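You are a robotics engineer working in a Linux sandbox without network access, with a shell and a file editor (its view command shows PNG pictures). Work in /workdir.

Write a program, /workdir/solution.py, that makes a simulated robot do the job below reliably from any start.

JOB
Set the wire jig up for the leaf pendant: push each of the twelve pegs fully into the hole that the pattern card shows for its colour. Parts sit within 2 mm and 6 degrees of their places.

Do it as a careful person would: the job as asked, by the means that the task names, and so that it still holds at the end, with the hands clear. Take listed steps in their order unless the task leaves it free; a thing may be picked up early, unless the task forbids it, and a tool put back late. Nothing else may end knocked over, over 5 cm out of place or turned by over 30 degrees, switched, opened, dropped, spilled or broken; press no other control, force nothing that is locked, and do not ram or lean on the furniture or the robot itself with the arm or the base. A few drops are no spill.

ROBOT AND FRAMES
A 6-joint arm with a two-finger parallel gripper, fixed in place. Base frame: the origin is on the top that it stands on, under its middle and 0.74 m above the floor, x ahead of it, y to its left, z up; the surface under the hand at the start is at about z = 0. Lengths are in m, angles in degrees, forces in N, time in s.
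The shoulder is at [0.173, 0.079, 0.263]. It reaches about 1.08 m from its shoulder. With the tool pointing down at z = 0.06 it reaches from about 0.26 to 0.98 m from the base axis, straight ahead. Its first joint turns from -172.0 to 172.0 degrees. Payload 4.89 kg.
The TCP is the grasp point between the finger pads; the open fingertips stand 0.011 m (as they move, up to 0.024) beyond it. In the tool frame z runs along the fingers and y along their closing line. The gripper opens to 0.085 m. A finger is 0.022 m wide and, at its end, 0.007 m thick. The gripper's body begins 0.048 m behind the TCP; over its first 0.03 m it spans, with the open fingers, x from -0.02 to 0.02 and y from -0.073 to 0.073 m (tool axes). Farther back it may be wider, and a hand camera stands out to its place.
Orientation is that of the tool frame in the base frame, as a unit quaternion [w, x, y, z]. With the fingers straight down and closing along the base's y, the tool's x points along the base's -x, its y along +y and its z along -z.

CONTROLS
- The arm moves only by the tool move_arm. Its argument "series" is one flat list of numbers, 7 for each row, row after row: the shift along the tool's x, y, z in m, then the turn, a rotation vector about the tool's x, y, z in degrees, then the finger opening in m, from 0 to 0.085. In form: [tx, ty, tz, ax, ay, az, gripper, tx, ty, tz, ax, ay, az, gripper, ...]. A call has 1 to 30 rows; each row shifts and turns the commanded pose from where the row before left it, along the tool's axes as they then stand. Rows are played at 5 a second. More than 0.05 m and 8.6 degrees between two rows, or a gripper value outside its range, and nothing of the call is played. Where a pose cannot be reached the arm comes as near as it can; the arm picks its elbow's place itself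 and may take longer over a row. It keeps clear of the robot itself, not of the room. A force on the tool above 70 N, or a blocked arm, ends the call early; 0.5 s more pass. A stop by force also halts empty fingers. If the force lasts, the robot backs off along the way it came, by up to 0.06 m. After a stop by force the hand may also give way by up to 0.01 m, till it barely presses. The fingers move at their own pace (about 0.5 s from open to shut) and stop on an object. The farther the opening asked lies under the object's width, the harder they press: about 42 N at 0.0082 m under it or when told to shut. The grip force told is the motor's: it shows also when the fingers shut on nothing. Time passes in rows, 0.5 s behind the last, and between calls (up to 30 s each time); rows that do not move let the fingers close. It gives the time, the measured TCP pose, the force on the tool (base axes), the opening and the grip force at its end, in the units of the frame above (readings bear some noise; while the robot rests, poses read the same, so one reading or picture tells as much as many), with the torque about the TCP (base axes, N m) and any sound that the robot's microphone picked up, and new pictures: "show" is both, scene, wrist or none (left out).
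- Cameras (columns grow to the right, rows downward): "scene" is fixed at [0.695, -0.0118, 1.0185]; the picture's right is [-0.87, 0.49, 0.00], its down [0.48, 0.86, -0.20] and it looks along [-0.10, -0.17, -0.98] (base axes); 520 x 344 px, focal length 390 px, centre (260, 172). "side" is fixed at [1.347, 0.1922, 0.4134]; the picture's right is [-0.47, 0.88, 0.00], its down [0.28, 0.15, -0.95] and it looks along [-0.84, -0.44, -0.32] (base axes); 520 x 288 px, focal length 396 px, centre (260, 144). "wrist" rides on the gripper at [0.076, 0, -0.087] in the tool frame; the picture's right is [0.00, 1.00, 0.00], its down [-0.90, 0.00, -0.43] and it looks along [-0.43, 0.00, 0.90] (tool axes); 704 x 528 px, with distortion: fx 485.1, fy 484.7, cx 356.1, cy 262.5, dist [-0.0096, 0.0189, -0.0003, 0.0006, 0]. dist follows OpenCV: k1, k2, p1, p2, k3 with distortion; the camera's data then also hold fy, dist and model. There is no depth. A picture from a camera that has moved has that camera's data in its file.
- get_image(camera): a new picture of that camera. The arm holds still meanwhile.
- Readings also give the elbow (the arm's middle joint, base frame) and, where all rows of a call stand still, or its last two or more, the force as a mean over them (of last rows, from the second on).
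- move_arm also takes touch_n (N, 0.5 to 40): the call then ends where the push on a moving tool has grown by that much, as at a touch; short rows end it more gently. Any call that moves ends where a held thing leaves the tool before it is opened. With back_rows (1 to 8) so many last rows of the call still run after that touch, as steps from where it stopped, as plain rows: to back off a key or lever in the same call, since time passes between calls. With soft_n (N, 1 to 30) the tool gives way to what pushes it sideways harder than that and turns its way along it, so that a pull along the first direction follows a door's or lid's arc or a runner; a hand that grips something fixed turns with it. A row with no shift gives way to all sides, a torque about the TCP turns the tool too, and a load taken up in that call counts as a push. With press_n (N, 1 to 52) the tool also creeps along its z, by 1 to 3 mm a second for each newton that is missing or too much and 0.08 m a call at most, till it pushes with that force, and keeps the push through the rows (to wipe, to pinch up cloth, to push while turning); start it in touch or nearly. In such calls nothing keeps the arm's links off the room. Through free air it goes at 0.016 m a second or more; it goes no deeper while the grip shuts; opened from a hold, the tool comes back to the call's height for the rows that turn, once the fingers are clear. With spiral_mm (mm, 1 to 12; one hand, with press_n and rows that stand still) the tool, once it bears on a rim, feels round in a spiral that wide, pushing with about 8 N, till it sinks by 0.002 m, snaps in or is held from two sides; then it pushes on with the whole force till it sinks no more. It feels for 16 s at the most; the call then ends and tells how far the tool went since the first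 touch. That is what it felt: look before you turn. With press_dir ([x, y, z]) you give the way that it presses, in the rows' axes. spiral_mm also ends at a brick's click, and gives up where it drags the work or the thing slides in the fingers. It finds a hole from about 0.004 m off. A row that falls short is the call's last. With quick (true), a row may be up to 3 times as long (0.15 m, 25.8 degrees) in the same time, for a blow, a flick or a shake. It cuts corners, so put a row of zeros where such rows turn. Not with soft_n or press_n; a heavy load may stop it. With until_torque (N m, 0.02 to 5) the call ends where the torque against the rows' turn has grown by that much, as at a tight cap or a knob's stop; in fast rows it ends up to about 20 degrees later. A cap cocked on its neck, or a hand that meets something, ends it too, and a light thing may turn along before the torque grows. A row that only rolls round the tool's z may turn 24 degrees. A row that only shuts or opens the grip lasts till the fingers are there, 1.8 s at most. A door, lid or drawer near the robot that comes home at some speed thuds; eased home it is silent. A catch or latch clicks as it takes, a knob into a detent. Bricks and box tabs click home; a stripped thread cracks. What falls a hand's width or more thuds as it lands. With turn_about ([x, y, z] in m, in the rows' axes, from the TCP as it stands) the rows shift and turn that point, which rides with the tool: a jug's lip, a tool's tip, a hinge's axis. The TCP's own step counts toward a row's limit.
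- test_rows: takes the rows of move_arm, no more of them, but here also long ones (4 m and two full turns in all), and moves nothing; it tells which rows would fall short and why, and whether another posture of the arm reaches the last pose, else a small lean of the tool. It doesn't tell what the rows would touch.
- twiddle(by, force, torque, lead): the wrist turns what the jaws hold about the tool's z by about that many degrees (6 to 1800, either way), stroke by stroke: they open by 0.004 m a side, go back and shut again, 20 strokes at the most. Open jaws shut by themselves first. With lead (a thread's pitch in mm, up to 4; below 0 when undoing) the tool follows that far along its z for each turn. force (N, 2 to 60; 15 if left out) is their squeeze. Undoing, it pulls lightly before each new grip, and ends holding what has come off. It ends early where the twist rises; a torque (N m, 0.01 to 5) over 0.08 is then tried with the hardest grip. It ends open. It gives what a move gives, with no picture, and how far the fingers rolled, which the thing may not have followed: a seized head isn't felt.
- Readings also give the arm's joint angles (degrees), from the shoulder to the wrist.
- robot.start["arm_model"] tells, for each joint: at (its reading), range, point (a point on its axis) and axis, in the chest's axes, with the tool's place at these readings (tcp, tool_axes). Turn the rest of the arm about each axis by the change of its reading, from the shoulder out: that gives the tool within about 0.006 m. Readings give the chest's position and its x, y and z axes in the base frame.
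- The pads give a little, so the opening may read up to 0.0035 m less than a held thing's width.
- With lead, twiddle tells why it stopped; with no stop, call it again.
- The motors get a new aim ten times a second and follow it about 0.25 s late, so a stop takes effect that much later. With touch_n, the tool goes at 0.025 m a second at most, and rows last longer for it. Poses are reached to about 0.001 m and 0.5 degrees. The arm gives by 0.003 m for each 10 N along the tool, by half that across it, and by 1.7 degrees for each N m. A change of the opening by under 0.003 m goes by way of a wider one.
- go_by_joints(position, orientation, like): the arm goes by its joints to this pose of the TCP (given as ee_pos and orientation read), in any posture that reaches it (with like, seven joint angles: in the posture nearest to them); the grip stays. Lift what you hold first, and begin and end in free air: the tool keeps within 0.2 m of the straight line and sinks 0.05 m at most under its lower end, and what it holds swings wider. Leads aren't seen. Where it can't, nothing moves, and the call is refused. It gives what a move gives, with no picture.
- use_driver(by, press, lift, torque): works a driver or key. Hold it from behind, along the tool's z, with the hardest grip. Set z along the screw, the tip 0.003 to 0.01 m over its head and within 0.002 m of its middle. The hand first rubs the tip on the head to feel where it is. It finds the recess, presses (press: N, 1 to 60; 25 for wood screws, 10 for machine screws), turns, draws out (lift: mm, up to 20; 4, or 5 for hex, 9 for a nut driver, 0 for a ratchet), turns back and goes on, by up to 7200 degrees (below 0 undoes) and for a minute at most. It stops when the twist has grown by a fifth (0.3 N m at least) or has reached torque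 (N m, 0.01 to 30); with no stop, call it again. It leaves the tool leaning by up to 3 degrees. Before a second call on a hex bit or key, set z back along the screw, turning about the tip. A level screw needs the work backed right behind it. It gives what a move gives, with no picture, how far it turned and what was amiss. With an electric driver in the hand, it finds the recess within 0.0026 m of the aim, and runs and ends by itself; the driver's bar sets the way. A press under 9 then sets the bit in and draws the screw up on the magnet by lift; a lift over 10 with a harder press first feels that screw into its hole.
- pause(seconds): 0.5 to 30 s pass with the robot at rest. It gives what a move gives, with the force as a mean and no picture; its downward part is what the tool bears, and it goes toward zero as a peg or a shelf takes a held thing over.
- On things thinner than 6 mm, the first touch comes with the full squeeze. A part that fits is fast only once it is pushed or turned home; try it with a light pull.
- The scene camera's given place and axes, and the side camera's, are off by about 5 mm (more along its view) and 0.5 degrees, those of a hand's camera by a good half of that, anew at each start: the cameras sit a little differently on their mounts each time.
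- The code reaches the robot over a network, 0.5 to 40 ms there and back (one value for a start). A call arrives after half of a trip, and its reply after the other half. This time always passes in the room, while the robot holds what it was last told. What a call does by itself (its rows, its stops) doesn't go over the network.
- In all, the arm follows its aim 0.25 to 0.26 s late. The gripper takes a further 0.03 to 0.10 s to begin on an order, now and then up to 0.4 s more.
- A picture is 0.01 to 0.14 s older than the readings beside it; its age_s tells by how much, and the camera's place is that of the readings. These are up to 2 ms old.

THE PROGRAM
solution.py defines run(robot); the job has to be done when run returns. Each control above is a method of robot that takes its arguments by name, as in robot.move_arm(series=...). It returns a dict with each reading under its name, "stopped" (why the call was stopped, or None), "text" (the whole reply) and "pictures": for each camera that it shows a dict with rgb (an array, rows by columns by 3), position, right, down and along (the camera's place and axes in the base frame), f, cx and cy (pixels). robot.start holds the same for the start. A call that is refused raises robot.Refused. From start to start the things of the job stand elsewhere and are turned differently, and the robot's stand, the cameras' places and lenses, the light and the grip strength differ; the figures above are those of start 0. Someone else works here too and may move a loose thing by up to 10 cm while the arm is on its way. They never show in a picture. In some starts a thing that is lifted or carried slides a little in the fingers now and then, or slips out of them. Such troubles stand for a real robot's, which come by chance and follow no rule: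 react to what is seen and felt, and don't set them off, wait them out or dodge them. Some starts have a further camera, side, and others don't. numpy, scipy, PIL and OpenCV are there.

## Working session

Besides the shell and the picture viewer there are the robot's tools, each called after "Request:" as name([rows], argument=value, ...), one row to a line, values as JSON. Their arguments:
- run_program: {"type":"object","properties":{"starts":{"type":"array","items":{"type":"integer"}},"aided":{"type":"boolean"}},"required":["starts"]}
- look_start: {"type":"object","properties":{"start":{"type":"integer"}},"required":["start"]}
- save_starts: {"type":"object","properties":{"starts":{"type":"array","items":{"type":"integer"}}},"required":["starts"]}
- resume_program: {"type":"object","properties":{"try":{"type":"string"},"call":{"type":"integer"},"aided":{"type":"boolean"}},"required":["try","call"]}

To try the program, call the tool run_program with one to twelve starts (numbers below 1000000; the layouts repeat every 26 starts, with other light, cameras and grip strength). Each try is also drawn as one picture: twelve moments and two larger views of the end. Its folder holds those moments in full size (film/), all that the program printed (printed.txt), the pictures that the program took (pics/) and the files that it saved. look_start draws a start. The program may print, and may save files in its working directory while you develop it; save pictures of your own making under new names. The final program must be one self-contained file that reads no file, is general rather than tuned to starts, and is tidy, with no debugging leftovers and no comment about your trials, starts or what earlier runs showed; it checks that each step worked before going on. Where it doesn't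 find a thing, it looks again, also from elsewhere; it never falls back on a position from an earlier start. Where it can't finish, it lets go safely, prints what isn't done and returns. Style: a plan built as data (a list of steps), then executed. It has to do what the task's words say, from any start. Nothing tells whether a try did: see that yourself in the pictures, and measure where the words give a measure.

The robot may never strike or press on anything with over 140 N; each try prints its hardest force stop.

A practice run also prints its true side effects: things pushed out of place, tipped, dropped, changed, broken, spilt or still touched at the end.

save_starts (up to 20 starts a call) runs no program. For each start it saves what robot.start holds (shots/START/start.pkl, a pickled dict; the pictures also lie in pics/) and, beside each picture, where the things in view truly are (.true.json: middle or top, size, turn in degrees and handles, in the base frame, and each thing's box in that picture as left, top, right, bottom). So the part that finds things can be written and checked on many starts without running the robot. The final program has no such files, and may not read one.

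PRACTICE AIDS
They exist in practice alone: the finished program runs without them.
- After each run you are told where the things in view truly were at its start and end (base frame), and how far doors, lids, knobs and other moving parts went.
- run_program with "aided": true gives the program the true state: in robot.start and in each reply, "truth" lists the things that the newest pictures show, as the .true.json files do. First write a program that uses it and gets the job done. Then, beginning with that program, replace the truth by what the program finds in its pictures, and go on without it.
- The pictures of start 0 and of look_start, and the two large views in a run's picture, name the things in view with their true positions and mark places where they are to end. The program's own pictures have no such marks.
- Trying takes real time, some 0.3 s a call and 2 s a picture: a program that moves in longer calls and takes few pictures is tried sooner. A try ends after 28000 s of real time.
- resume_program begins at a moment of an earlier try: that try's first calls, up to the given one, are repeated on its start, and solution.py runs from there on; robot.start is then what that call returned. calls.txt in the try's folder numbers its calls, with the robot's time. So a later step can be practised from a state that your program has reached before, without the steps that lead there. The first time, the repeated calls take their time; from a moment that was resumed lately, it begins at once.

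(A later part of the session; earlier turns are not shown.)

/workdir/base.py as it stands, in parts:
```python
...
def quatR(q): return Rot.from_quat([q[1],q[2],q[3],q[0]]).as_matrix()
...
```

Request:
run_program(starts=[0], aided=true)

```text
start 0: the program ran to its end; ended at 45 s after 29 calls; force stops 0; side effects: none; picture: runs/004_start0/film.png
truly, at the start (base frame, m): green jig peg middle [0.706, -0.387, 0.015], turned -1.0 degrees; blue jig peg middle [0.536, -0.382, 0.016], turned -160.0 degrees; blue jig peg middle [0.881, -0.202, 0.016], turned -94.0 degrees; red jig peg middle [0.911, -0.271, 0.016], turned -176.0 degrees; red jig peg middle [0.626, -0.389, 0.016], turned 138.0 degrees; red jig peg middle [0.348, -0.173, 0.016], turned 35.0 degrees; red jig peg middle [0.679, -0.128, 0.016], turned 138.0 degrees; yellow jig peg middle [0.534, -0.122, 0.016], turned -15.0 degrees; yellow jig peg middle [0.899, -0.371, 0.016], turned -98.0 degrees; yellow jig peg middle [0.302, -0.262, 0.016], turned 64.0 degrees; yellow jig peg middle [0.339, -0.233, 0.016], turned -37.0 degrees; pattern card middle [0.61, -0.524, 0.133], turned 180.0 degrees; peg holder middle [0.415, -0.255, 0.011], turned -180.0 degrees; green wire reel middle [0.21, -0.36, 0.015], turned -160.0 degrees; blue wire reel middle [0.21, -0.27, 0.015], turned 180.0 degrees; red wire reel middle [0.21, -0.18, 0.015], turned -140.0 degrees
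truly, at the end (base frame, m): green jig peg middle [0.706, -0.387, 0.015], turned -1.0 degrees; blue jig peg middle [0.536, -0.382, 0.016], turned -160.0 degrees; blue jig peg middle [0.881, -0.202, 0.016], turned -94.0 degrees; red jig peg middle [0.911, -0.271, 0.016], turned -176.0 degrees; red jig peg middle [0.626, -0.389, 0.016], turned 138.0 degrees; red jig peg middle [0.348, -0.173, 0.016], turned 35.0 degrees; red jig peg middle [0.679, -0.128, 0.016], turned 138.0 degrees; yellow jig peg middle [0.534, -0.122, 0.016], turned -15.0 degrees; yellow jig peg middle [0.899, -0.371, 0.016], turned -98.0 degrees; yellow jig peg middle [0.302, -0.262, 0.016], turned 64.0 degrees; yellow jig peg middle [0.31, -0.189, 0.016], turned 95.0 degrees; yellow jig peg middle [0.339, -0.233, 0.016], turned -37.0 degrees; peg holder middle [0.415, -0.255, 0.011], turned -180.0 degrees; red wire reel middle [0.21, -0.18, 0.015], turned -140.0 degrees; peg holder middle [0.805, -0.255, 0.011], turned -180.0 degrees; blue wire reel middle [0.21, -0.27, 0.015], turned 180.0 degrees
 here)', 'would fall short': 'row 2 (row 2: joint 6 at its end (1 is at the shoulder); short by 0.551 m and 2.0 degrees; no clear posture reaches the last pose from here)', 'truth': [{'name': 'green jig peg', 'centre': [0.706, -0.387, 0.015], 'size': [0.03, 0.03, 0.031], 'yaw': -1.0, 'tilt': 91, 'foot_top_z': [-0.006, 0.035]}, {'name': 'blue jig peg', 'centre': [0.536, -0.382, 0.016], 'size': [0.022, 0.022, 0.031], 'yaw': -160.0, 'tilt': 0, 'foot_top_z': [0.0, 0.031]}, {'name': 'blue jig peg', 'centre': [0.881, -0.202, 0.016], 'size': [0.022, 0.022, 0.031], 'yaw': -94.0, 'tilt': 0, 'foot_top_z': [0.0, 0.031]}, {'name': 'red jig peg', 'centre': [0.911, -0.271, 0.016], 'size': [0.016, 0.016, 0.031], 'yaw':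 -176.0, 'tilt': 0, 'foot_top_z': [0.0, 0.031]}, {'name': 'red jig peg', 'centre': [0.626, -0.389, 0.016], 'size': [0.016, 0.016, 0.031], 'yaw': 138.0, 'tilt': 0, 'foot_top_z': [0.0, 0.031]}, {'name': 'red jig peg', 'centre': [0.348, -0.173, 0.016], 'size': [0.016, 0.016, 0.031], 'yaw': 35.0, 'tilt': 0, 'foot_top_z': [0.0, 0.031]}, {'name': 'red jig peg', 'centre': [0.679, -0.128, 0.016], 'size': [0.016, 0.016, 0.031], 'yaw': 138.0, 'tilt': 0, 'foot_top_z': [0.0, 0.031]}, {'name': 'yellow jig peg', 'centre': [0.534, -0.122, 0.016], 'size': [0.012, 0.012, 0.031], 'yaw': -15.0, 'tilt': 0, 'foot_top_z': [0.0, 0.031]}, {'name': 'yellow jig peg', 'centre': [0.899, -0.371, 0.016], 'size': [0.012, 0.012, 0.031], 'yaw': -98.0, 'tilt': 0, 'foot_top_z': [0.0, 0.031]}, {'name': 'yellow jig peg', 'centre': [0.302, -0.262, 0.016], 'size': [0.012, 0.012, 0.031], 'yaw': 64.0, 'tilt': 0, 'foot_top_z': [0.0, 0.031]}, {'name': 'yellow jig peg', 'centre': [0.31, -0.189, 0.016], 'size': [0.012, 0.012, 0.031], 'yaw': 95.0, 'tilt': 0, 'foot_top_z': [0.0, 0.031]}, {'name': 'yellow jig peg', 'centre': [0.339, -0.233, 0.016], 'size': [0.012, 0.012, 0.031], 'yaw': -37.0, 'tilt': 0, 'foot_top_z': [0.0, 0.031]}, {'name': 'peg holder', 'centre': [0.415, -0.255, 0.011], 'size': [0.09, 0.15, 0.022], 'yaw': -180.0, 'tilt': 0, 'foot_top_z': [0.0, 0.022]}, {'name': 'red wire reel', 'centre': [0.21, -0.18, 0.015], 'size': [0.056, 0.056, 0.03], 'yaw': -140.0, 'tilt': 0, 'foot_top_z': [0.0, 0.03]}, {'name': 'peg holder', 'centre': [0.805, -0.255, 0.011], 'size': [0.09, 0.15, 0.022], 'yaw': -180.0, 'tilt': 0, 'foot_top_z': [0.0, 0.022]}, {'name': 'blue wire reel', 'centre': [0.21, -0.27, 0.015], 'size': [0.056, 0.056, 0.03], 'yaw': 180.0, 'tilt': 0, 'foot_top_z': [0.0, 0.03]}], 'pictures': {}}
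```

```bash
cd /workdir; ls runs/004_start0 runs/004_start0/*/; cut -c1-420 runs/004_start0/printed.txt; cat runs/004_start0/calls.txt | head -8 | cut -c1-200
```

```text
runs/004_start0:
calls.txt
film
film.png
log.pkl
pics
printed.txt
solution.py

runs/004_start0/film/:
00_0s.png
01_1s.png
02_4s.png
03_7s.png
04_8s.png
05_14s.png
06_16s.png
07_25s.png
08_28s.png
09_34s.png
10_45s.png
11_45s.png

runs/004_start0/pics/:
000_scene.json
000_scene.png
000_side.json
000_side.png
000_wrist.json
000_wrist.png
001_scene.json
001_scene.png
001_wrist.json
001_wrist.png
002_scene.json
002_scene.png
002_wrist.json
002_wrist.png
003_scene.json
003_scene.png
003_wrist.json
003_wrist.png
004_scene.json
004_scene.png
004_wrist.json
004_wrist.png
005_scene.json
005_scene.png
005_wrist.json
005_wrist.png
006_scene.json
006_scene.png
006_wrist.json
006_wrist.png
007_scene.json
007_scene.png
007_wrist.json
007_wrist.png
008_scene.json
008_scene.png
008_wrist.json
008_wrist.png
009_wrist.json
009_wrist.png
010_scene.json
010_scene.png
010_wrist.json
010_wrist.png
011_wrist.json
011_wrist.png
012_wrist.json
012_wrist.png
013_wrist.json
013_wrist.png
014_wrist.json
014_wrist.png
017_scene.json
017_scene.png
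017_wrist.json
017_wrist.png
/workdir/runs/004_start0 ['.link', 'solution.py', 'printed.txt', 'pics'] True 2
['Refused', 'start']
[{'name': 'green jig peg', 'centre': [0.706, -0.387, 0.015], 'size': [0.03, 0.03, 0.031], 'yaw': -1.0, 'tilt': 91, 'foot_top_z': [-0.006, 0.035]}, {'name': 'blue jig peg', 'centre': [0.536, -0.382, 0.016], 'size': [0.022, 0.022, 0.031], 'yaw': -160.0, 'tilt': 0, 'foot_top_z': [0.0, 0.031]}, {'name': 'blue jig peg', 'centre': [0.881, -0.202, 0.016], 'size': [0.022, 0.022, 0.031], 'yaw': -94.0, 'tilt': 0, 'foot_top_z':
   cmd [ 0.55 -0.25  0.25] err mm [ 1.4 -0.8  0.7] deg [-0.23  0.11  0.  ]
v0 t 1.4 pos [0.5514, -0.2508, 0.2507] q [-0.001, 0.0, 1.0, -0.002] F [-0.6, 0.2, 0.3] T [0.0, 0.03, -0.02] w 0.0851 gf 0.0 None
t: 1.4
ee_pos: [0.5514, -0.2508, 0.2507]
orientation: [-0.001, 0.0, 1.0, -0.002]
wrist_force: [-0.6, 0.2, 0.3]
torque: [0.0, 0.03, -0.02]
grip_width: 0.0851
gripper_force: 0.0
joint angles: [-41.0, 12.2, 0.0, 106.0, 118.3, 90.2, -41.0]
elbow: [0.1349, -0.0535, 0.6786]
joints allow a turn about the tool's z of: [210.0, -130.0]
chest position: [-0.0, -0.0001, 0.2629]
chest axes: [[1.0, 0.0, 0.0], [0.0, 1.0, 0.0], [0.0, 0.0, 1.0]]
dict_keys(['stopped', 'text', 't', 'ee_pos', 'orientation', 'wrist_force', 'torque', 'grip_width', 'gripper_force', 'joint angles', 'elbow', "joints allow a turn about the tool's z of", 'chest position', 'chest axes', 'truth', 'pictures'])
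[{'name': 'green jig peg', 'centre': [0.706, -0.387, 0.015], 'size': [0.03, 0.03, 0.031], 'yaw': -1.0, 'tilt': 91, 'foot_top_z': [-0.006, 0.035]}, {'name': 'blue jig peg', 'centre': [0.536, -0.382, 0.016], 'size': [0.022, 0.022, 0.031], 'yaw': -160.0, 'tilt': 0, 'foot_top_z': [0.0, 0.031]}, {'name': 'blue jig peg', 'centre': [0.881, -0.202, 0.016], 'size': [0.022, 0.022, 0.031], 'yaw': -94.0, 'tilt': 0, 'foot_top_z':
   cmd [ 0.61  -0.255  0.12 ] err mm [0.5 0.3 0. ] deg [0.   0.23 0.  ]
v1 t 2.7 pos [0.6105, -0.2547, 0.12] q [-0.002, 0.0, 1.0, 0.0] F [-0.7, 0.3, -0.1] T [0.01, -0.02, -0.01] w 0.0851 gf 0.1 None
   cmd [ 0.61  -0.255  0.07 ] err mm [ 0.3  0.4 -1.3] deg [0.   0.11 0.  ]
v2 t 3.6 pos [0.6103, -0.2546, 0.0687] q [-0.001, 0.0, 1.0, 0.0] F [-1.1, -0.3, 0.1] T [-0.02, -0.01, 0.01] w 0.0851 gf 0.0 None
   cmd [ 0.61  -0.255  0.12 ] err mm [0.3 0.1 0. ] deg [ 0.   -0.32 -0.16]
v3 t 6.6 pos [0.6103, -0.2549, 0.12] q [0.002, 0.708, 0.706, 0.002] F [0.3, 0.3, 0.1] T [0.05, -0.02, -0.04] w 0.0851 gf 0.1 None
   cmd [ 0.61  -0.255  0.07 ] err mm [0.  0.2 0. ] deg [ 0.08 -0.24 -0.  ]
v4 t 7.5 pos [0.61, -0.2548, 0.07] q [0.001, 0.707, 0.707, 0.002] F [0.7, 0.3, -0.3] T [0.03, 0.01, 0.01] w 0.0851 gf 0.1 None
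   cmd [ 0.61  -0.255  0.12 ] err mm [-0.1  0.   0.6] deg [-0.06 -0.15 -0.23]
v5 t 9.3 pos [0.6099, -0.255, 0.1206] q [0.001, 0.925, 0.381, 0.001] F [0.4, -0.2, -0.3] T [-0.01, 0.01, -0.01] w 0.0851 gf 0.1 None
   cmd [ 0.61  -0.255  0.12 ] err mm [-0.1 -0.5  0.8] deg [-0.26  0.02  0.39]
v6 t 14.4 pos [0.6099, -0.2555, 0.1208] q [-0.001, -0.386, 0.923, -0.002] F [-0.1, -0.9, 0.3] T [-0.01, 0.01, -0.02] w 0.0851 gf 0.1 None
   cmd [ 0.61  -0.255  0.12 ] err mm [ 0.  -0.4  0.8] deg [-0.31 -0.19  0.14]
v7 t 16.4 pos [0.61, -0.2554, 0.1208] q [0.001, 0.767, -0.642, 0.003] F [-0.2, 0.2, 0.5] T [0.0, 0.02, -0.04] w 0.0851 gf 0.0 None
   cmd [ 0.61  -0.255  0.2  ] err mm [  0.7   0.9 -61.9] deg [-1.0000e-01 -3.1000e-01 -1.3184e+02]
v8 t 18.1 pos [0.6107, -0.2541, 0.1381] q [0.002, 0.934, -0.357, 0.001] F [-0.2, 0.3, 1.0] T [0.03, 0.02, 0.02] w 0.0851 gf 0.0 None
   cmd [ 0.61  -0.255  0.2  ] err mm [  2.9   3.4 -62.1] deg [  -1.3    -0.94 -132.38]
v9 t 19.6 pos [0.6129, -0.2516, 0.1379] q [-0.083, 0.9, -0.352, -0.243] F [1.1, 0.0, 0.1] T [-0.01, 0.0, 0.0] w 0.0851 gf 0.0 None
   cmd [ 0.679 -0.128  0.12 ] err mm [ -62.9 -133.    12.1] deg [ -15.7    32.02 -130.03]
v10 t 20.4 pos [0.6161, -0.261, 0.1321] q [-0.079, 0.901, -0.358, -0.231] F [-1.2, -0.1, 0.8] T [-0.03, 0.03, 0.0] w 0.0851 gf 0.0 None
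   cmd [ 0.679 -0.128  0.06 ] err mm [ -83.5 -113.7   20.2] deg [ -15.39   31.49 -130.21]
v11 t 21.8 pos [0.5955, -0.2417, 0.0802] q [-0.078, 0.902, -0.359, -0.227] F [0.6, 0.7, 0.3] T [0.0, -0.03, 0.02] w 0.0401 gf 0.1 None
   cmd [ 0.679 -0.128  0.06 ] err mm [ -83.5 -113.7   20.1] deg [ -15.39   31.49 -130.21]
v12 t 23.4 pos [0.5955, -0.2417, 0.0801] q [-0.078, 0.902, -0.359, -0.227] F [-1.0, -0.2, -0.3] T [-0.01, 0.0, -0.01] w 0.0002 gf 33.4 None
   cmd [ 0.679 -0.128  0.06 ] err mm [ -83.5 -113.7   20.1] deg [ -15.39   31.49 -130.21]
v13 t 24.9 pos [0.5955, -0.2417, 0.0801] q [-0.078, 0.902, -0.359, -0.227] F [-0.2, -0.4, 0.2] T [-0.02, 0.0, 0.0] w 0.0162 gf 0.1 None
   cmd [ 0.6  -0.05  0.06] err mm [  97.  -184.2   -6.9] deg [ -16.72   32.   -129.95]
v14 t 26.7 pos [0.697, -0.2342, 0.0531] q [-0.074, 0.901, -0.358, -0.236] F [-18.8, -0.9, 33.8] T [-0.03, 0.5, 0.07] w 0.0003 gf 33.9 None
   cmd [ 0.6  -0.05  0.  ] err mm [  97.8 -184.2   53.2] deg [ -16.82   31.89 -129.85]
touch shut t 27.6 pos [0.6978, -0.2342, 0.0532] q [-0.073, 0.901, -0.357, -0.236] F [-0.5, 0.2, 6.0] T [0.01, 0.04, 0.05] w 0.0003 gf 34.1 stopped in row 2: the force on the tool changed by as much as was asked; the commanded pose now lies on the row's line, as far along as the tool got
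t: 27.6
ee_pos: [0.6978, -0.2342, 0.0532]
orientation: [-0.073, 0.901, -0.357, -0.236]
wrist_force: [-0.5, 0.2, 6.0]
torque: [0.01, 0.04, 0.05]
grip_width: 0.0003
gripper_force: 34.1
joint angles: [-32.6, 55.2, 0.0, 64.1, 90.9, 87.0, -170.1]
elbow: [0.3556, -0.1838, 0.5025]
joints allow a turn about the tool's z of: [340.0, 0.0]
chest position: [-0.0, -0.0001, 0.2629]
chest axes: [[1.0, 0.0, 0.0001], [0.0, 1.0, 0.0], [-0.0001, 0.0, 1.0]]
stopped in row 2: the force on the tool changed by as much as was asked; the commanded pose now lies on the row's line, as far along as the tool got
   cmd [ 0.6  -0.05  0.06] err mm [  93.4 -172.3   -6.2] deg [ -16.43   29.73 -123.57]
up t 28.5 pos [0.6934, -0.2223, 0.0538] q [-0.066, 0.922, -0.304, -0.229] F [0.8, -1.5, 4.5] T [0.03, -0.09, -0.03] w 0.0198 gf 0.2 None
   cmd [ 0.6  -0.05  0.  ] err mm [  93.6 -172.4   53.8] deg [ -16.32   29.61 -123.67]
touch 20 t 29.5 pos [0.6936, -0.2224, 0.0538] q [-0.066, 0.923, -0.305, -0.228] F [0.7, -0.8, 0.7] T [-0.01, -0.06, 0.01] w 0.0198 gf 0.2 stopped in row 2: the force on the tool changed by as much as was asked; the commanded pose now lies on the row's line, as far along as the tool got
   cmd [ 0.6  -0.05  0.06] err mm [  93.1 -170.9   -6.3] deg [ -16.39   29.47 -123.21]
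up t 30.7 pos [0.6931, -0.2209, 0.0537] q [-0.065, 0.924, -0.301, -0.228] F [0.5, -0.3, -0.8] T [0.02, 0.01, -0.01] w 0.0401 gf 0.1 None
   cmd [ 0.6  -0.05  0.  ] err mm [  91.9 -170.3   52.4] deg [ -16.29   29.57 -123.2 ]
touch 40 t 31.8 pos [0.6919, -0.2203, 0.0524] q [-0.066, 0.924, -0.301, -0.228] F [-0.9, -0.6, 0.3] T [-0.01, -0.01, -0.02] w 0.0401 gf 0.1 stopped in row 2: the force on the tool changed by as much as was asked; the commanded pose now lies on the row's line, as far along as the tool got
   cmd [ 0.6  -0.05  0.06] err mm [  91.3 -168.8   -7.4] deg [ -16.39   29.47 -123.21]
up t 32.5 pos [0.6913, -0.2188, 0.0526] q [-0.065, 0.924, -0.301, -0.228] F [0.3, -0.1, -0.1] T [0.01, -0.02, -0.02] w 0.06 gf 0.0 None
   cmd [ 0.6  -0.05  0.  ] err mm [  90.4 -168.7   49.2] deg [ -16.3    29.37 -123.23]
touch 60 t 33.7 pos [0.6904, -0.2187, 0.0492] q [-0.065, 0.924, -0.301, -0.227] F [-0.5, -0.4, 0.5] T [0.0, -0.03, -0.02] w 0.06 gf 0.2 stopped in row 3: the force on the tool changed by as much as was asked; the commanded pose now lies on the row's line, as far along as the tool got
   cmd [ 0.6  -0.05  0.06] err mm [  90.5 -166.6  -10.7] deg [ -16.68   29.13 -122.87]
up t 35.0 pos [0.6905, -0.2166, 0.0493] q [-0.062, 0.925, -0.298, -0.228] F [-0.3, -0.9, 0.4] T [0.0, 0.0, -0.02] w 0.0849 gf 0.1 None
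   cmd [ 0.6  -0.05  0.  ] err mm [  87.9 -163.7   40.7] deg [ -16.68   29.13 -122.87]
touch 85 t 36.5 pos [0.6879, -0.2137, 0.0407] q [-0.062, 0.925, -0.298, -0.228] F [1.2, 1.4, 2.7] T [-0.07, 0.0, 0.04] w 0.0854 gf 0.1 stopped in row 5: the force on the tool changed by as much as was asked; the commanded pose now lies on the row's line, as far along as the tool got
   cmd [ 0.6  -0.05  0.08] err mm [  94.3 -160.8  -26.8] deg [ -15.35   28.8  -122.62]
up t 37.8 pos [0.6943, -0.2108, 0.0532] q [-0.067, 0.927, -0.295, -0.22] F [10.8, 8.8, 27.0] T [0.23, -0.28, -0.04] w 0.0 gf 33.3 None
   cmd [ 0.61  -0.255  0.08 ] err mm [-78.1 143.4  54.9] deg [ -16.86   28.71 -122.77]
up t 39.5 pos [0.5319, -0.1116, 0.1349] q [-0.059, 0.926, -0.297, -0.227] F [-0.5, -0.6, 0.5] T [-0.03, 0.0, -0.02] w 0.0 gf 33.2 None
   cmd [ 0.61  -0.255  0.02 ] err mm [-99.2 156.   62.5] deg [ -17.08   28.93 -122.64]
touch jig t 44.1 pos [0.5108, -0.099, 0.0825] q [-0.059, 0.925, -0.296, -0.229] F [0.5, 0.7, 0.0] T [-0.04, -0.02, 0.0] w 0.0 gf 32.9 None
   cmd [ 0.61  -0.255  0.15 ] err mm [-97.3 154.9 -66.4] deg [ -17.21   28.62 -121.68]
up t 44.8 pos [0.5127, -0.1001, 0.0836] q [-0.057, 0.928, -0.288, -0.229] F [0.4, 0.5, -0.6] T [0.02, 0.02, 0.03] w 0.0 gf 33.2 None
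{'stopped': None, 'text': 'would fall short: row 2 (row 2: joint 6 at its end (1 is at the shoulder); short by 0.551 m and 2.0 degrees; no clear posture reaches the last pose from here)', 'would fall short': 'row 2 (row 2: joint 6 at its end (1 is at the shoulder); short by 0.551 m and 2.0 degrees; no clear posture reaches the last pose from here)', 'truth': [{'name': 'green jig peg', 'centre': [0.706, -0.387, 0.015]
1 1.4 s move_arm
2 2.7 s move_arm
3 3.6 s move_arm
4 6.6 s move_arm
5 7.5 s move_arm
6 9.3 s move_arm
7 14.4 s move_arm
8 16.4 s move_arm
```

View /workdir/runs/004_start0/film.png

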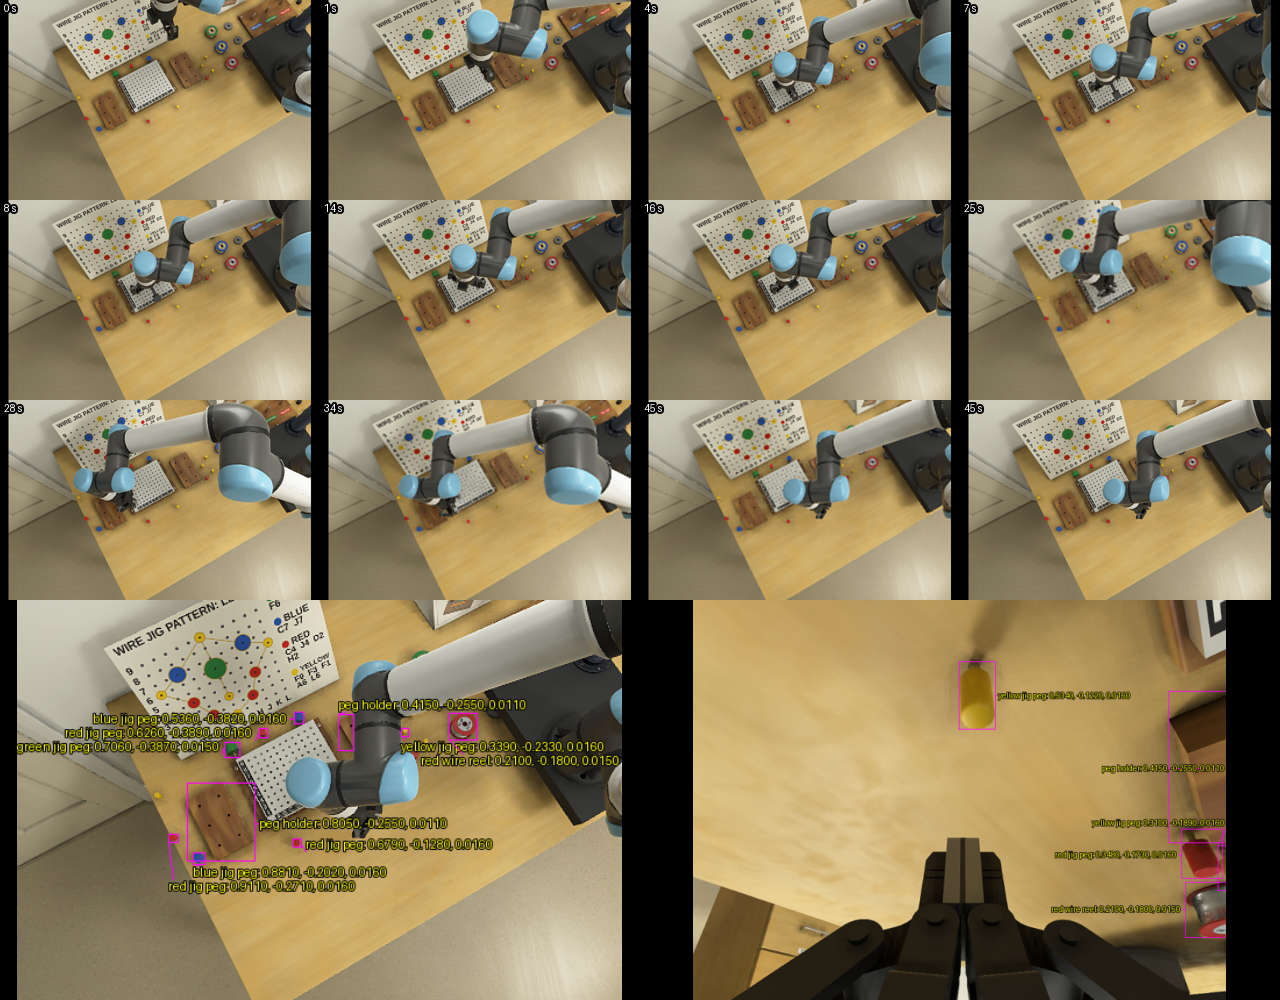

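```bash
cd /workdir; cat > m2.py <<'E'
import sys,numpy as np,cv2,os
out=sys.argv[1]; cols=int(sys.argv[2]); sc=float(sys.argv[3]); fs=sys.argv[4:]
ims=[]
for f in fs:
    im=cv2.imread(f)
    im=cv2.resize(im,None,fx=sc,fy=sc,interpolation=cv2.INTER_CUBIC if sc>1 else cv2.INTER_AREA)
    cv2.putText(im,os.path.basename(f)[:-4],(5,20),0,0.6,(255,0,255),2)
    ims.append(im)
H=max(i.shape[0] for i in ims);W=max(i.shape[1] for i in ims)
rows=(len(ims)+cols-1)//cols
M=np.zeros((rows*H,cols*W,3),np.uint8)
for k,i in enumerate(ims): M[k//cols*H:k//cols*H+i.shape[0],k%cols*W:k%cols*W+i.shape[1]]=i
cv2.imwrite(out,M)
E
P=runs/004_start0/pics; python3 m2.py v/a.png 2 1.3 $P/002_wrist.png $P/004_wrist.png $P/005_wrist.png $P/008_wrist.png
```

```text
(no output)
```

View /workdir/v/a.png

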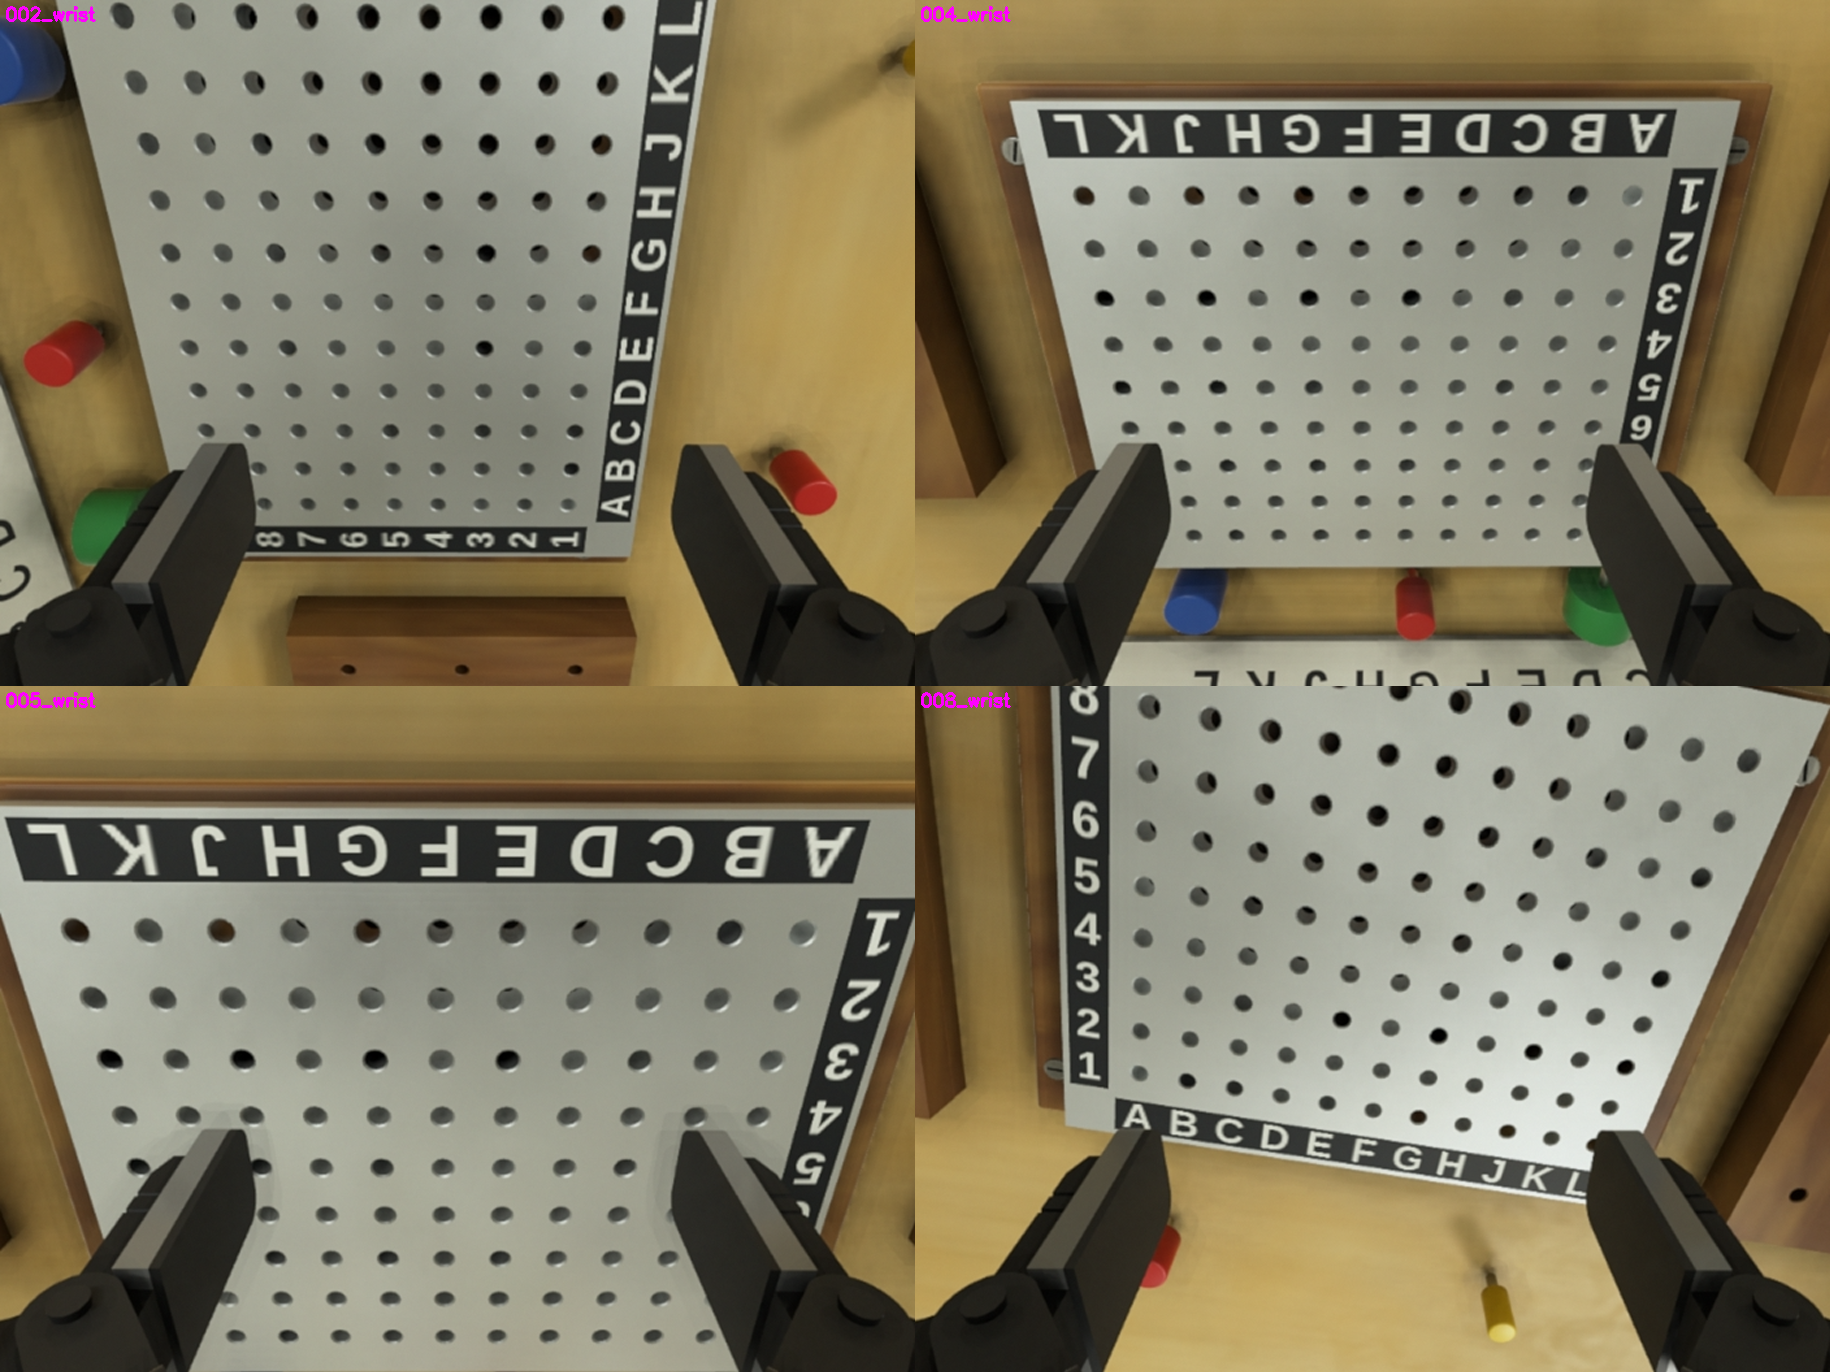

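```bash
cd /workdir; cat > ba0.py <<'E'
import pickle,numpy as np,cv2
from scipy.optimize import least_squares
from scipy.spatial.transform import Rotation as Rot
from base import quatR
log=pickle.load(open('runs/004_start0/log.pkl','rb'))
V=[(t,r) for t,r in log if 'wrist' in r['pictures']][:10]
def camR(p): return np.array([p['right'],p['down'],p['along']]).T
for t,r in V:
    p=r['pictures']['wrist']; R=quatR(r['orientation'])
    print(t,np.round(R.T@(p['position']-np.array(r['ee_pos']))*1000,2),np.round(Rot.from_matrix(R.T@camR(p)).as_euler('zxy',degrees=True),2),p['age_s'])
def holes(p):
    g=cv2.cvtColor(p['rgb'],cv2.COLOR_RGB2GRAY).astype(np.float32)
    g=cv2.GaussianBlur(g,(0,0),0.7)
    bg=cv2.morphologyEx(g,cv2.MORPH_CLOSE,cv2.getStructuringElement(cv2.MORPH_ELLIPSE,(27,27)))
    m=(g<0.85*bg).astype(np.uint8)
    n,l,st,c=cv2.connectedComponentsWithStats(m)
    return np.array([c[i] for i in range(1,n) if 12<st[i,4]<500 and st[i,4]>0.6*st[i,2]*st[i,3]])
def proj(p,X,d):
    R=camR(p); U,_,Vt=np.linalg.svd(R); R=U@Vt
    o=p['position']+R@d[:3]; R=R@Rot.from_rotvec(d[3:6]).as_matrix()
    K=np.array([[p['f'],0,p['cx']],[0,p['fy'],p['cy']],[0,0,1]])
    return cv2.projectPoints((X-o)@R,np.zeros(3),np.zeros(3),K,p['dist'])[0][:,0]
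I,J=np.meshgrid(np.arange(11)-5,np.arange(9)-4);I=I.ravel();J=J.ravel()
def grid(x):
    c,s=np.cos(x[3]),np.sin(x[3])
    return np.c_[x[0]+x[4]*(c*I-s*J),x[1]+x[4]*(s*I+c*J),x[2]+0*I]
H=[holes(r['pictures']['wrist']) for t,r in V]
best=None
for pit in [0.014,0.015,0.016]:
  for dx in np.arange(-.012,.012,.002):
    for dy in np.arange(-.012,.012,.002):
      for z in [0.025,0.03,0.035]:
        x=np.array([0.61+dx,-0.255+dy,z,0,pit]);sc=0
        for k in (0,1,3):
            u=proj(V[k][1]['pictures']['wrist'],grid(x),np.zeros(6))
            sc+=np.minimum(np.linalg.norm(u[:,None]-H[k][None],axis=2).min(1),8).sum()
        if best is None or sc<best[0]: best=(sc,x)
print(best)
x=np.r_[best[1],np.zeros(6),0,0]
for it,thr in enumerate([10,8,5,3,2]):
    M=[]
    for (t,r),h in zip(V,H):
        p=r['pictures']['wrist'];u=proj(p,grid(x),x[5:11])+x[11:13]
        D=np.linalg.norm(u[:,None]-h[None],axis=2);j=D.argmin(1);ok=D.min(1)<thr
        M.append((p,np.where(ok)[0],h[j[ok]]))
    f=lambda x:np.concatenate([(proj(p,grid(x)[i],x[5:11])+x[11:13]-h).ravel() for p,i,h in M if len(i)]+[x[11:13]*100])
    s=least_squares(f,x,loss='soft_l1',f_scale=0.5,x_scale=1e-3);x=s.x
    print(np.round(x[:3]*1000,2),np.degrees(x[3]),x[4]*1000,np.round(x[5:8]*1000,2),np.round(np.degrees(x[8:11]),3),np.sqrt(np.mean(s.fun**2)),[len(m[1]) for m in M])
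for p,i,h in M:
    e=proj(p,grid(x)[i],x[5:11])-h; print(e.mean(0).round(2),e.std(0).round(2))
# top view
p=V[0][1]['pictures']['wrist']
ims=[]
for k in (0,8):
  p=V[k][1]['pictures']['wrist']
  gx,gy=np.meshgrid(np.arange(-0.125,0.125,0.00025),np.arange(-0.11,0.11,0.00025))
  X=np.c_[x[0]-gx.ravel(),x[1]+gy.ravel(),x[2]+0*gx.ravel()]
  u=proj(p,X,x[5:11]).reshape(*gx.shape,2).astype(np.float32)
  im=cv2.remap(p['rgb'][:,:,::-1],u[...,0],u[...,1],cv2.INTER_CUBIC)
  for a in range(0,1000,40): cv2.line(im,(a+20,0),(a+20,10),(255,0,255)); cv2.putText(im,str((a+20-500)//4),(a+8,22),0,0.35,(255,0,255))
  for a in range(0,880,40): cv2.line(im,(0,a),(10,a),(255,0,255)); cv2.putText(im,str((440-a)//4),(12,a+4),0,0.35,(255,0,255))
  ims.append(im)
cv2.imwrite('v/a.png',np.hstack(ims))
# kinematics
st=pickle.load(open('shots/0/start.pkl','rb'));am=st['arm_model']
def fk(q):
    R=np.array(am['tool_axes']).T;p=np.array(am['tcp'])
    for j in range(6,-1,-1):
        if j==2: continue
        Q=Rot.from_rotvec(np.array(am['axis'][j])*np.radians(q[j]-am['at'][j])).as_matrix();o=np.array(am['point'][j])
        p=o+Q@(p-o);R=Q@R
    return p+np.array(st['chest position']),R
for t,r in log[:12]:
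    p,R=fk(r['joint angles']); print(t,r['joint angles'],np.round((p-r['ee_pos'])*1000,1),np.round(np.degrees(Rot.from_matrix(R@quatR(r['orientation']).T).as_rotvec()),2),r.get("joints allow a turn about the tool's z of"))
E
python3 ba0.py
```

```text
v0 [ 7.607e+01 -5.000e-02 -8.645e+01] [ 8.996e+01 -3.000e-02 -2.552e+01] 0.05
v1 [ 76.15  -0.5  -86.4 ] [ 8.993e+01 -2.000e-02 -2.564e+01] 0.024
v2 [ 76.17  -0.5  -86.35] [ 8.992e+01 -3.000e-02 -2.562e+01] 0.041
v3 [ 7.63e+01  7.00e-02 -8.63e+01] [ 89.96  -0.1  -25.52] 0.036
v4 [ 76.32   0.47 -86.09] [ 89.95  -0.09 -25.55] 0.02
v5 [ 76.39   0.14 -86.42] [ 89.98  -0.2  -25.38] 0.028
v6 [ 76.24  -0.3  -86.24] [ 89.92   0.1  -25.49] 0.048
v7 [ 76.59  -0.72 -86.25] [ 8.984e+01 -1.000e-02 -2.551e+01] 0.033
v8 [ 76.66  -0.33 -86.45] [ 8.987e+01  3.000e-02 -2.542e+01] 0.05
v9 [ 7.652e+01 -2.000e-02 -8.645e+01] [ 8.997e+01  4.000e-02 -2.535e+01] 0.041
(np.float64(1157.9334615997388), array([ 0.604, -0.263,  0.035,  0.   ,  0.015]))
[ 605.47 -264.14   26.99] -0.048917091331406565 15.95866779836402 [-0.24  0.03 -5.25] [ 0.226  0.069 -0.051] 0.6833529223645373 [90, 91, 69, 87, 2, 85, 88, 77, 77, 29]
[ 605.48 -264.15   26.98] 0.007603347619921332 15.986763383559726 [-0.25  0.09 -5.61] [ 0.238  0.075 -0.111] 0.6670437782600154 [90, 91, 87, 88, 82, 89, 88, 90, 88, 69]
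[ 605.48 -264.15   26.95] 0.002265328268754217 15.988937684498321 [-0.24  0.07 -5.61] [ 0.236  0.072 -0.104] 0.5099677676496827 [90, 91, 85, 88, 78, 89, 88, 90, 87, 67]
[ 605.47 -264.15   26.97] 0.0022890229787720343 15.985284427835412 [-0.24  0.11 -5.57] [ 0.242  0.071 -0.102] 0.3364268199282903 [90, 90, 77, 87, 75, 87, 88, 89, 86, 65]
[ 605.47 -264.15   26.96] 0.003094787242666185 15.985461757952264 [-0.24  0.11 -5.57] [ 0.242  0.073 -0.101] 0.23262076452358504 [89, 89, 73, 85, 75, 87, 83, 87, 86, 64]
[-0.03 -0.04] [0.19 0.16]
[ 0.15 -0.11] [0.22 0.2 ]
[-0.16 -0.25] [0.24 0.23]
[0.09 0.06] [0.1  0.11]
[0.01 0.2 ] [0.24 0.17]
[-0.02 -0.07] [0.12 0.12]
[-0.08  0.27] [0.12 0.2 ]
[ 0.28 -0.12] [0.12 0.09]
[-0.3   0.04] [0.13 0.22]
[-0.03  0.02] [0.13 0.33]
v0 [-41.0, 12.2, 0.0, 106.0, 118.3, 90.2, -41.0] [ 0.3 -0.2  0.6] [ 0.02 -0.06  0.  ] [210.0, -130.0]
v1 [-37.6, 29.4, 0.0, 104.2, 133.5, 90.1, -37.6] [ 0.1 -0.8  0.7] [-0.02 -0.09  0.  ] [210.0, -130.0]
v2 [-37.6, 34.6, 0.0, 105.7, 140.3, 90.0, -37.6] [ 0.3 -0.3  0.5] [ 0.   -0.12  0.  ] [210.0, -130.0]
v3 [-37.7, 29.3, 0.0, 104.7, 134.2, 89.8, 52.4] [-0.3  0.2 -0.4] [0.04 0.04 0.06] [120.0, -220.0]
v4 [-37.7, 34.4, 0.0, 105.9, 140.5, 89.8, 52.3] [ 0.4 -0.2  0.4] [-0.04 -0.04  0.  ] [120.0, -220.0]
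v5 [-37.7, 29.2, 0.0, 104.7, 134.1, 89.9, 97.5] [-0.3  0.1 -0.1] [ 0.02 -0.07  0.03] [70.0, -270.0]
v6 [-37.6, 29.3, 0.0, 104.5, 134.0, 90.2, -82.9] [ 0.2 -0.1 -0.2] [-0.02 -0.06 -0.09] [250.0, -90.0]
v7 [-37.6, 29.3, 0.0, 104.6, 134.1, 90.1, -137.9] [-0.   0.4 -0.7] [0.11 0.09 0.16] [310.0, -30.0]
v8 [-37.5, 27.7, 0.0, 103.8, 131.6, 90.1, -175.7] [-0.1 -0.1 -0.4] [0.12 0.01 0.04] [350.0, 0.0]
v9 [-37.7, 41.0, 0.0, 77.3, 88.6, 88.7, -175.3] [0.  0.5 0.3] [ 0.01 -0.05 -0.03] [350.0, 0.0]
v10 [-38.2, 41.4, 0.0, 77.4, 90.6, 88.9, -175.1] [-0.1 -0.2  0.3] [-0.05 -0.02 -0.03] [350.0, 0.0]
v11 [-38.0, 41.9, 0.0, 85.5, 99.6, 88.8, -175.0] [-0.  -0.3  0.3] [0.04 0.03 0.11] [350.0, 0.0]
```

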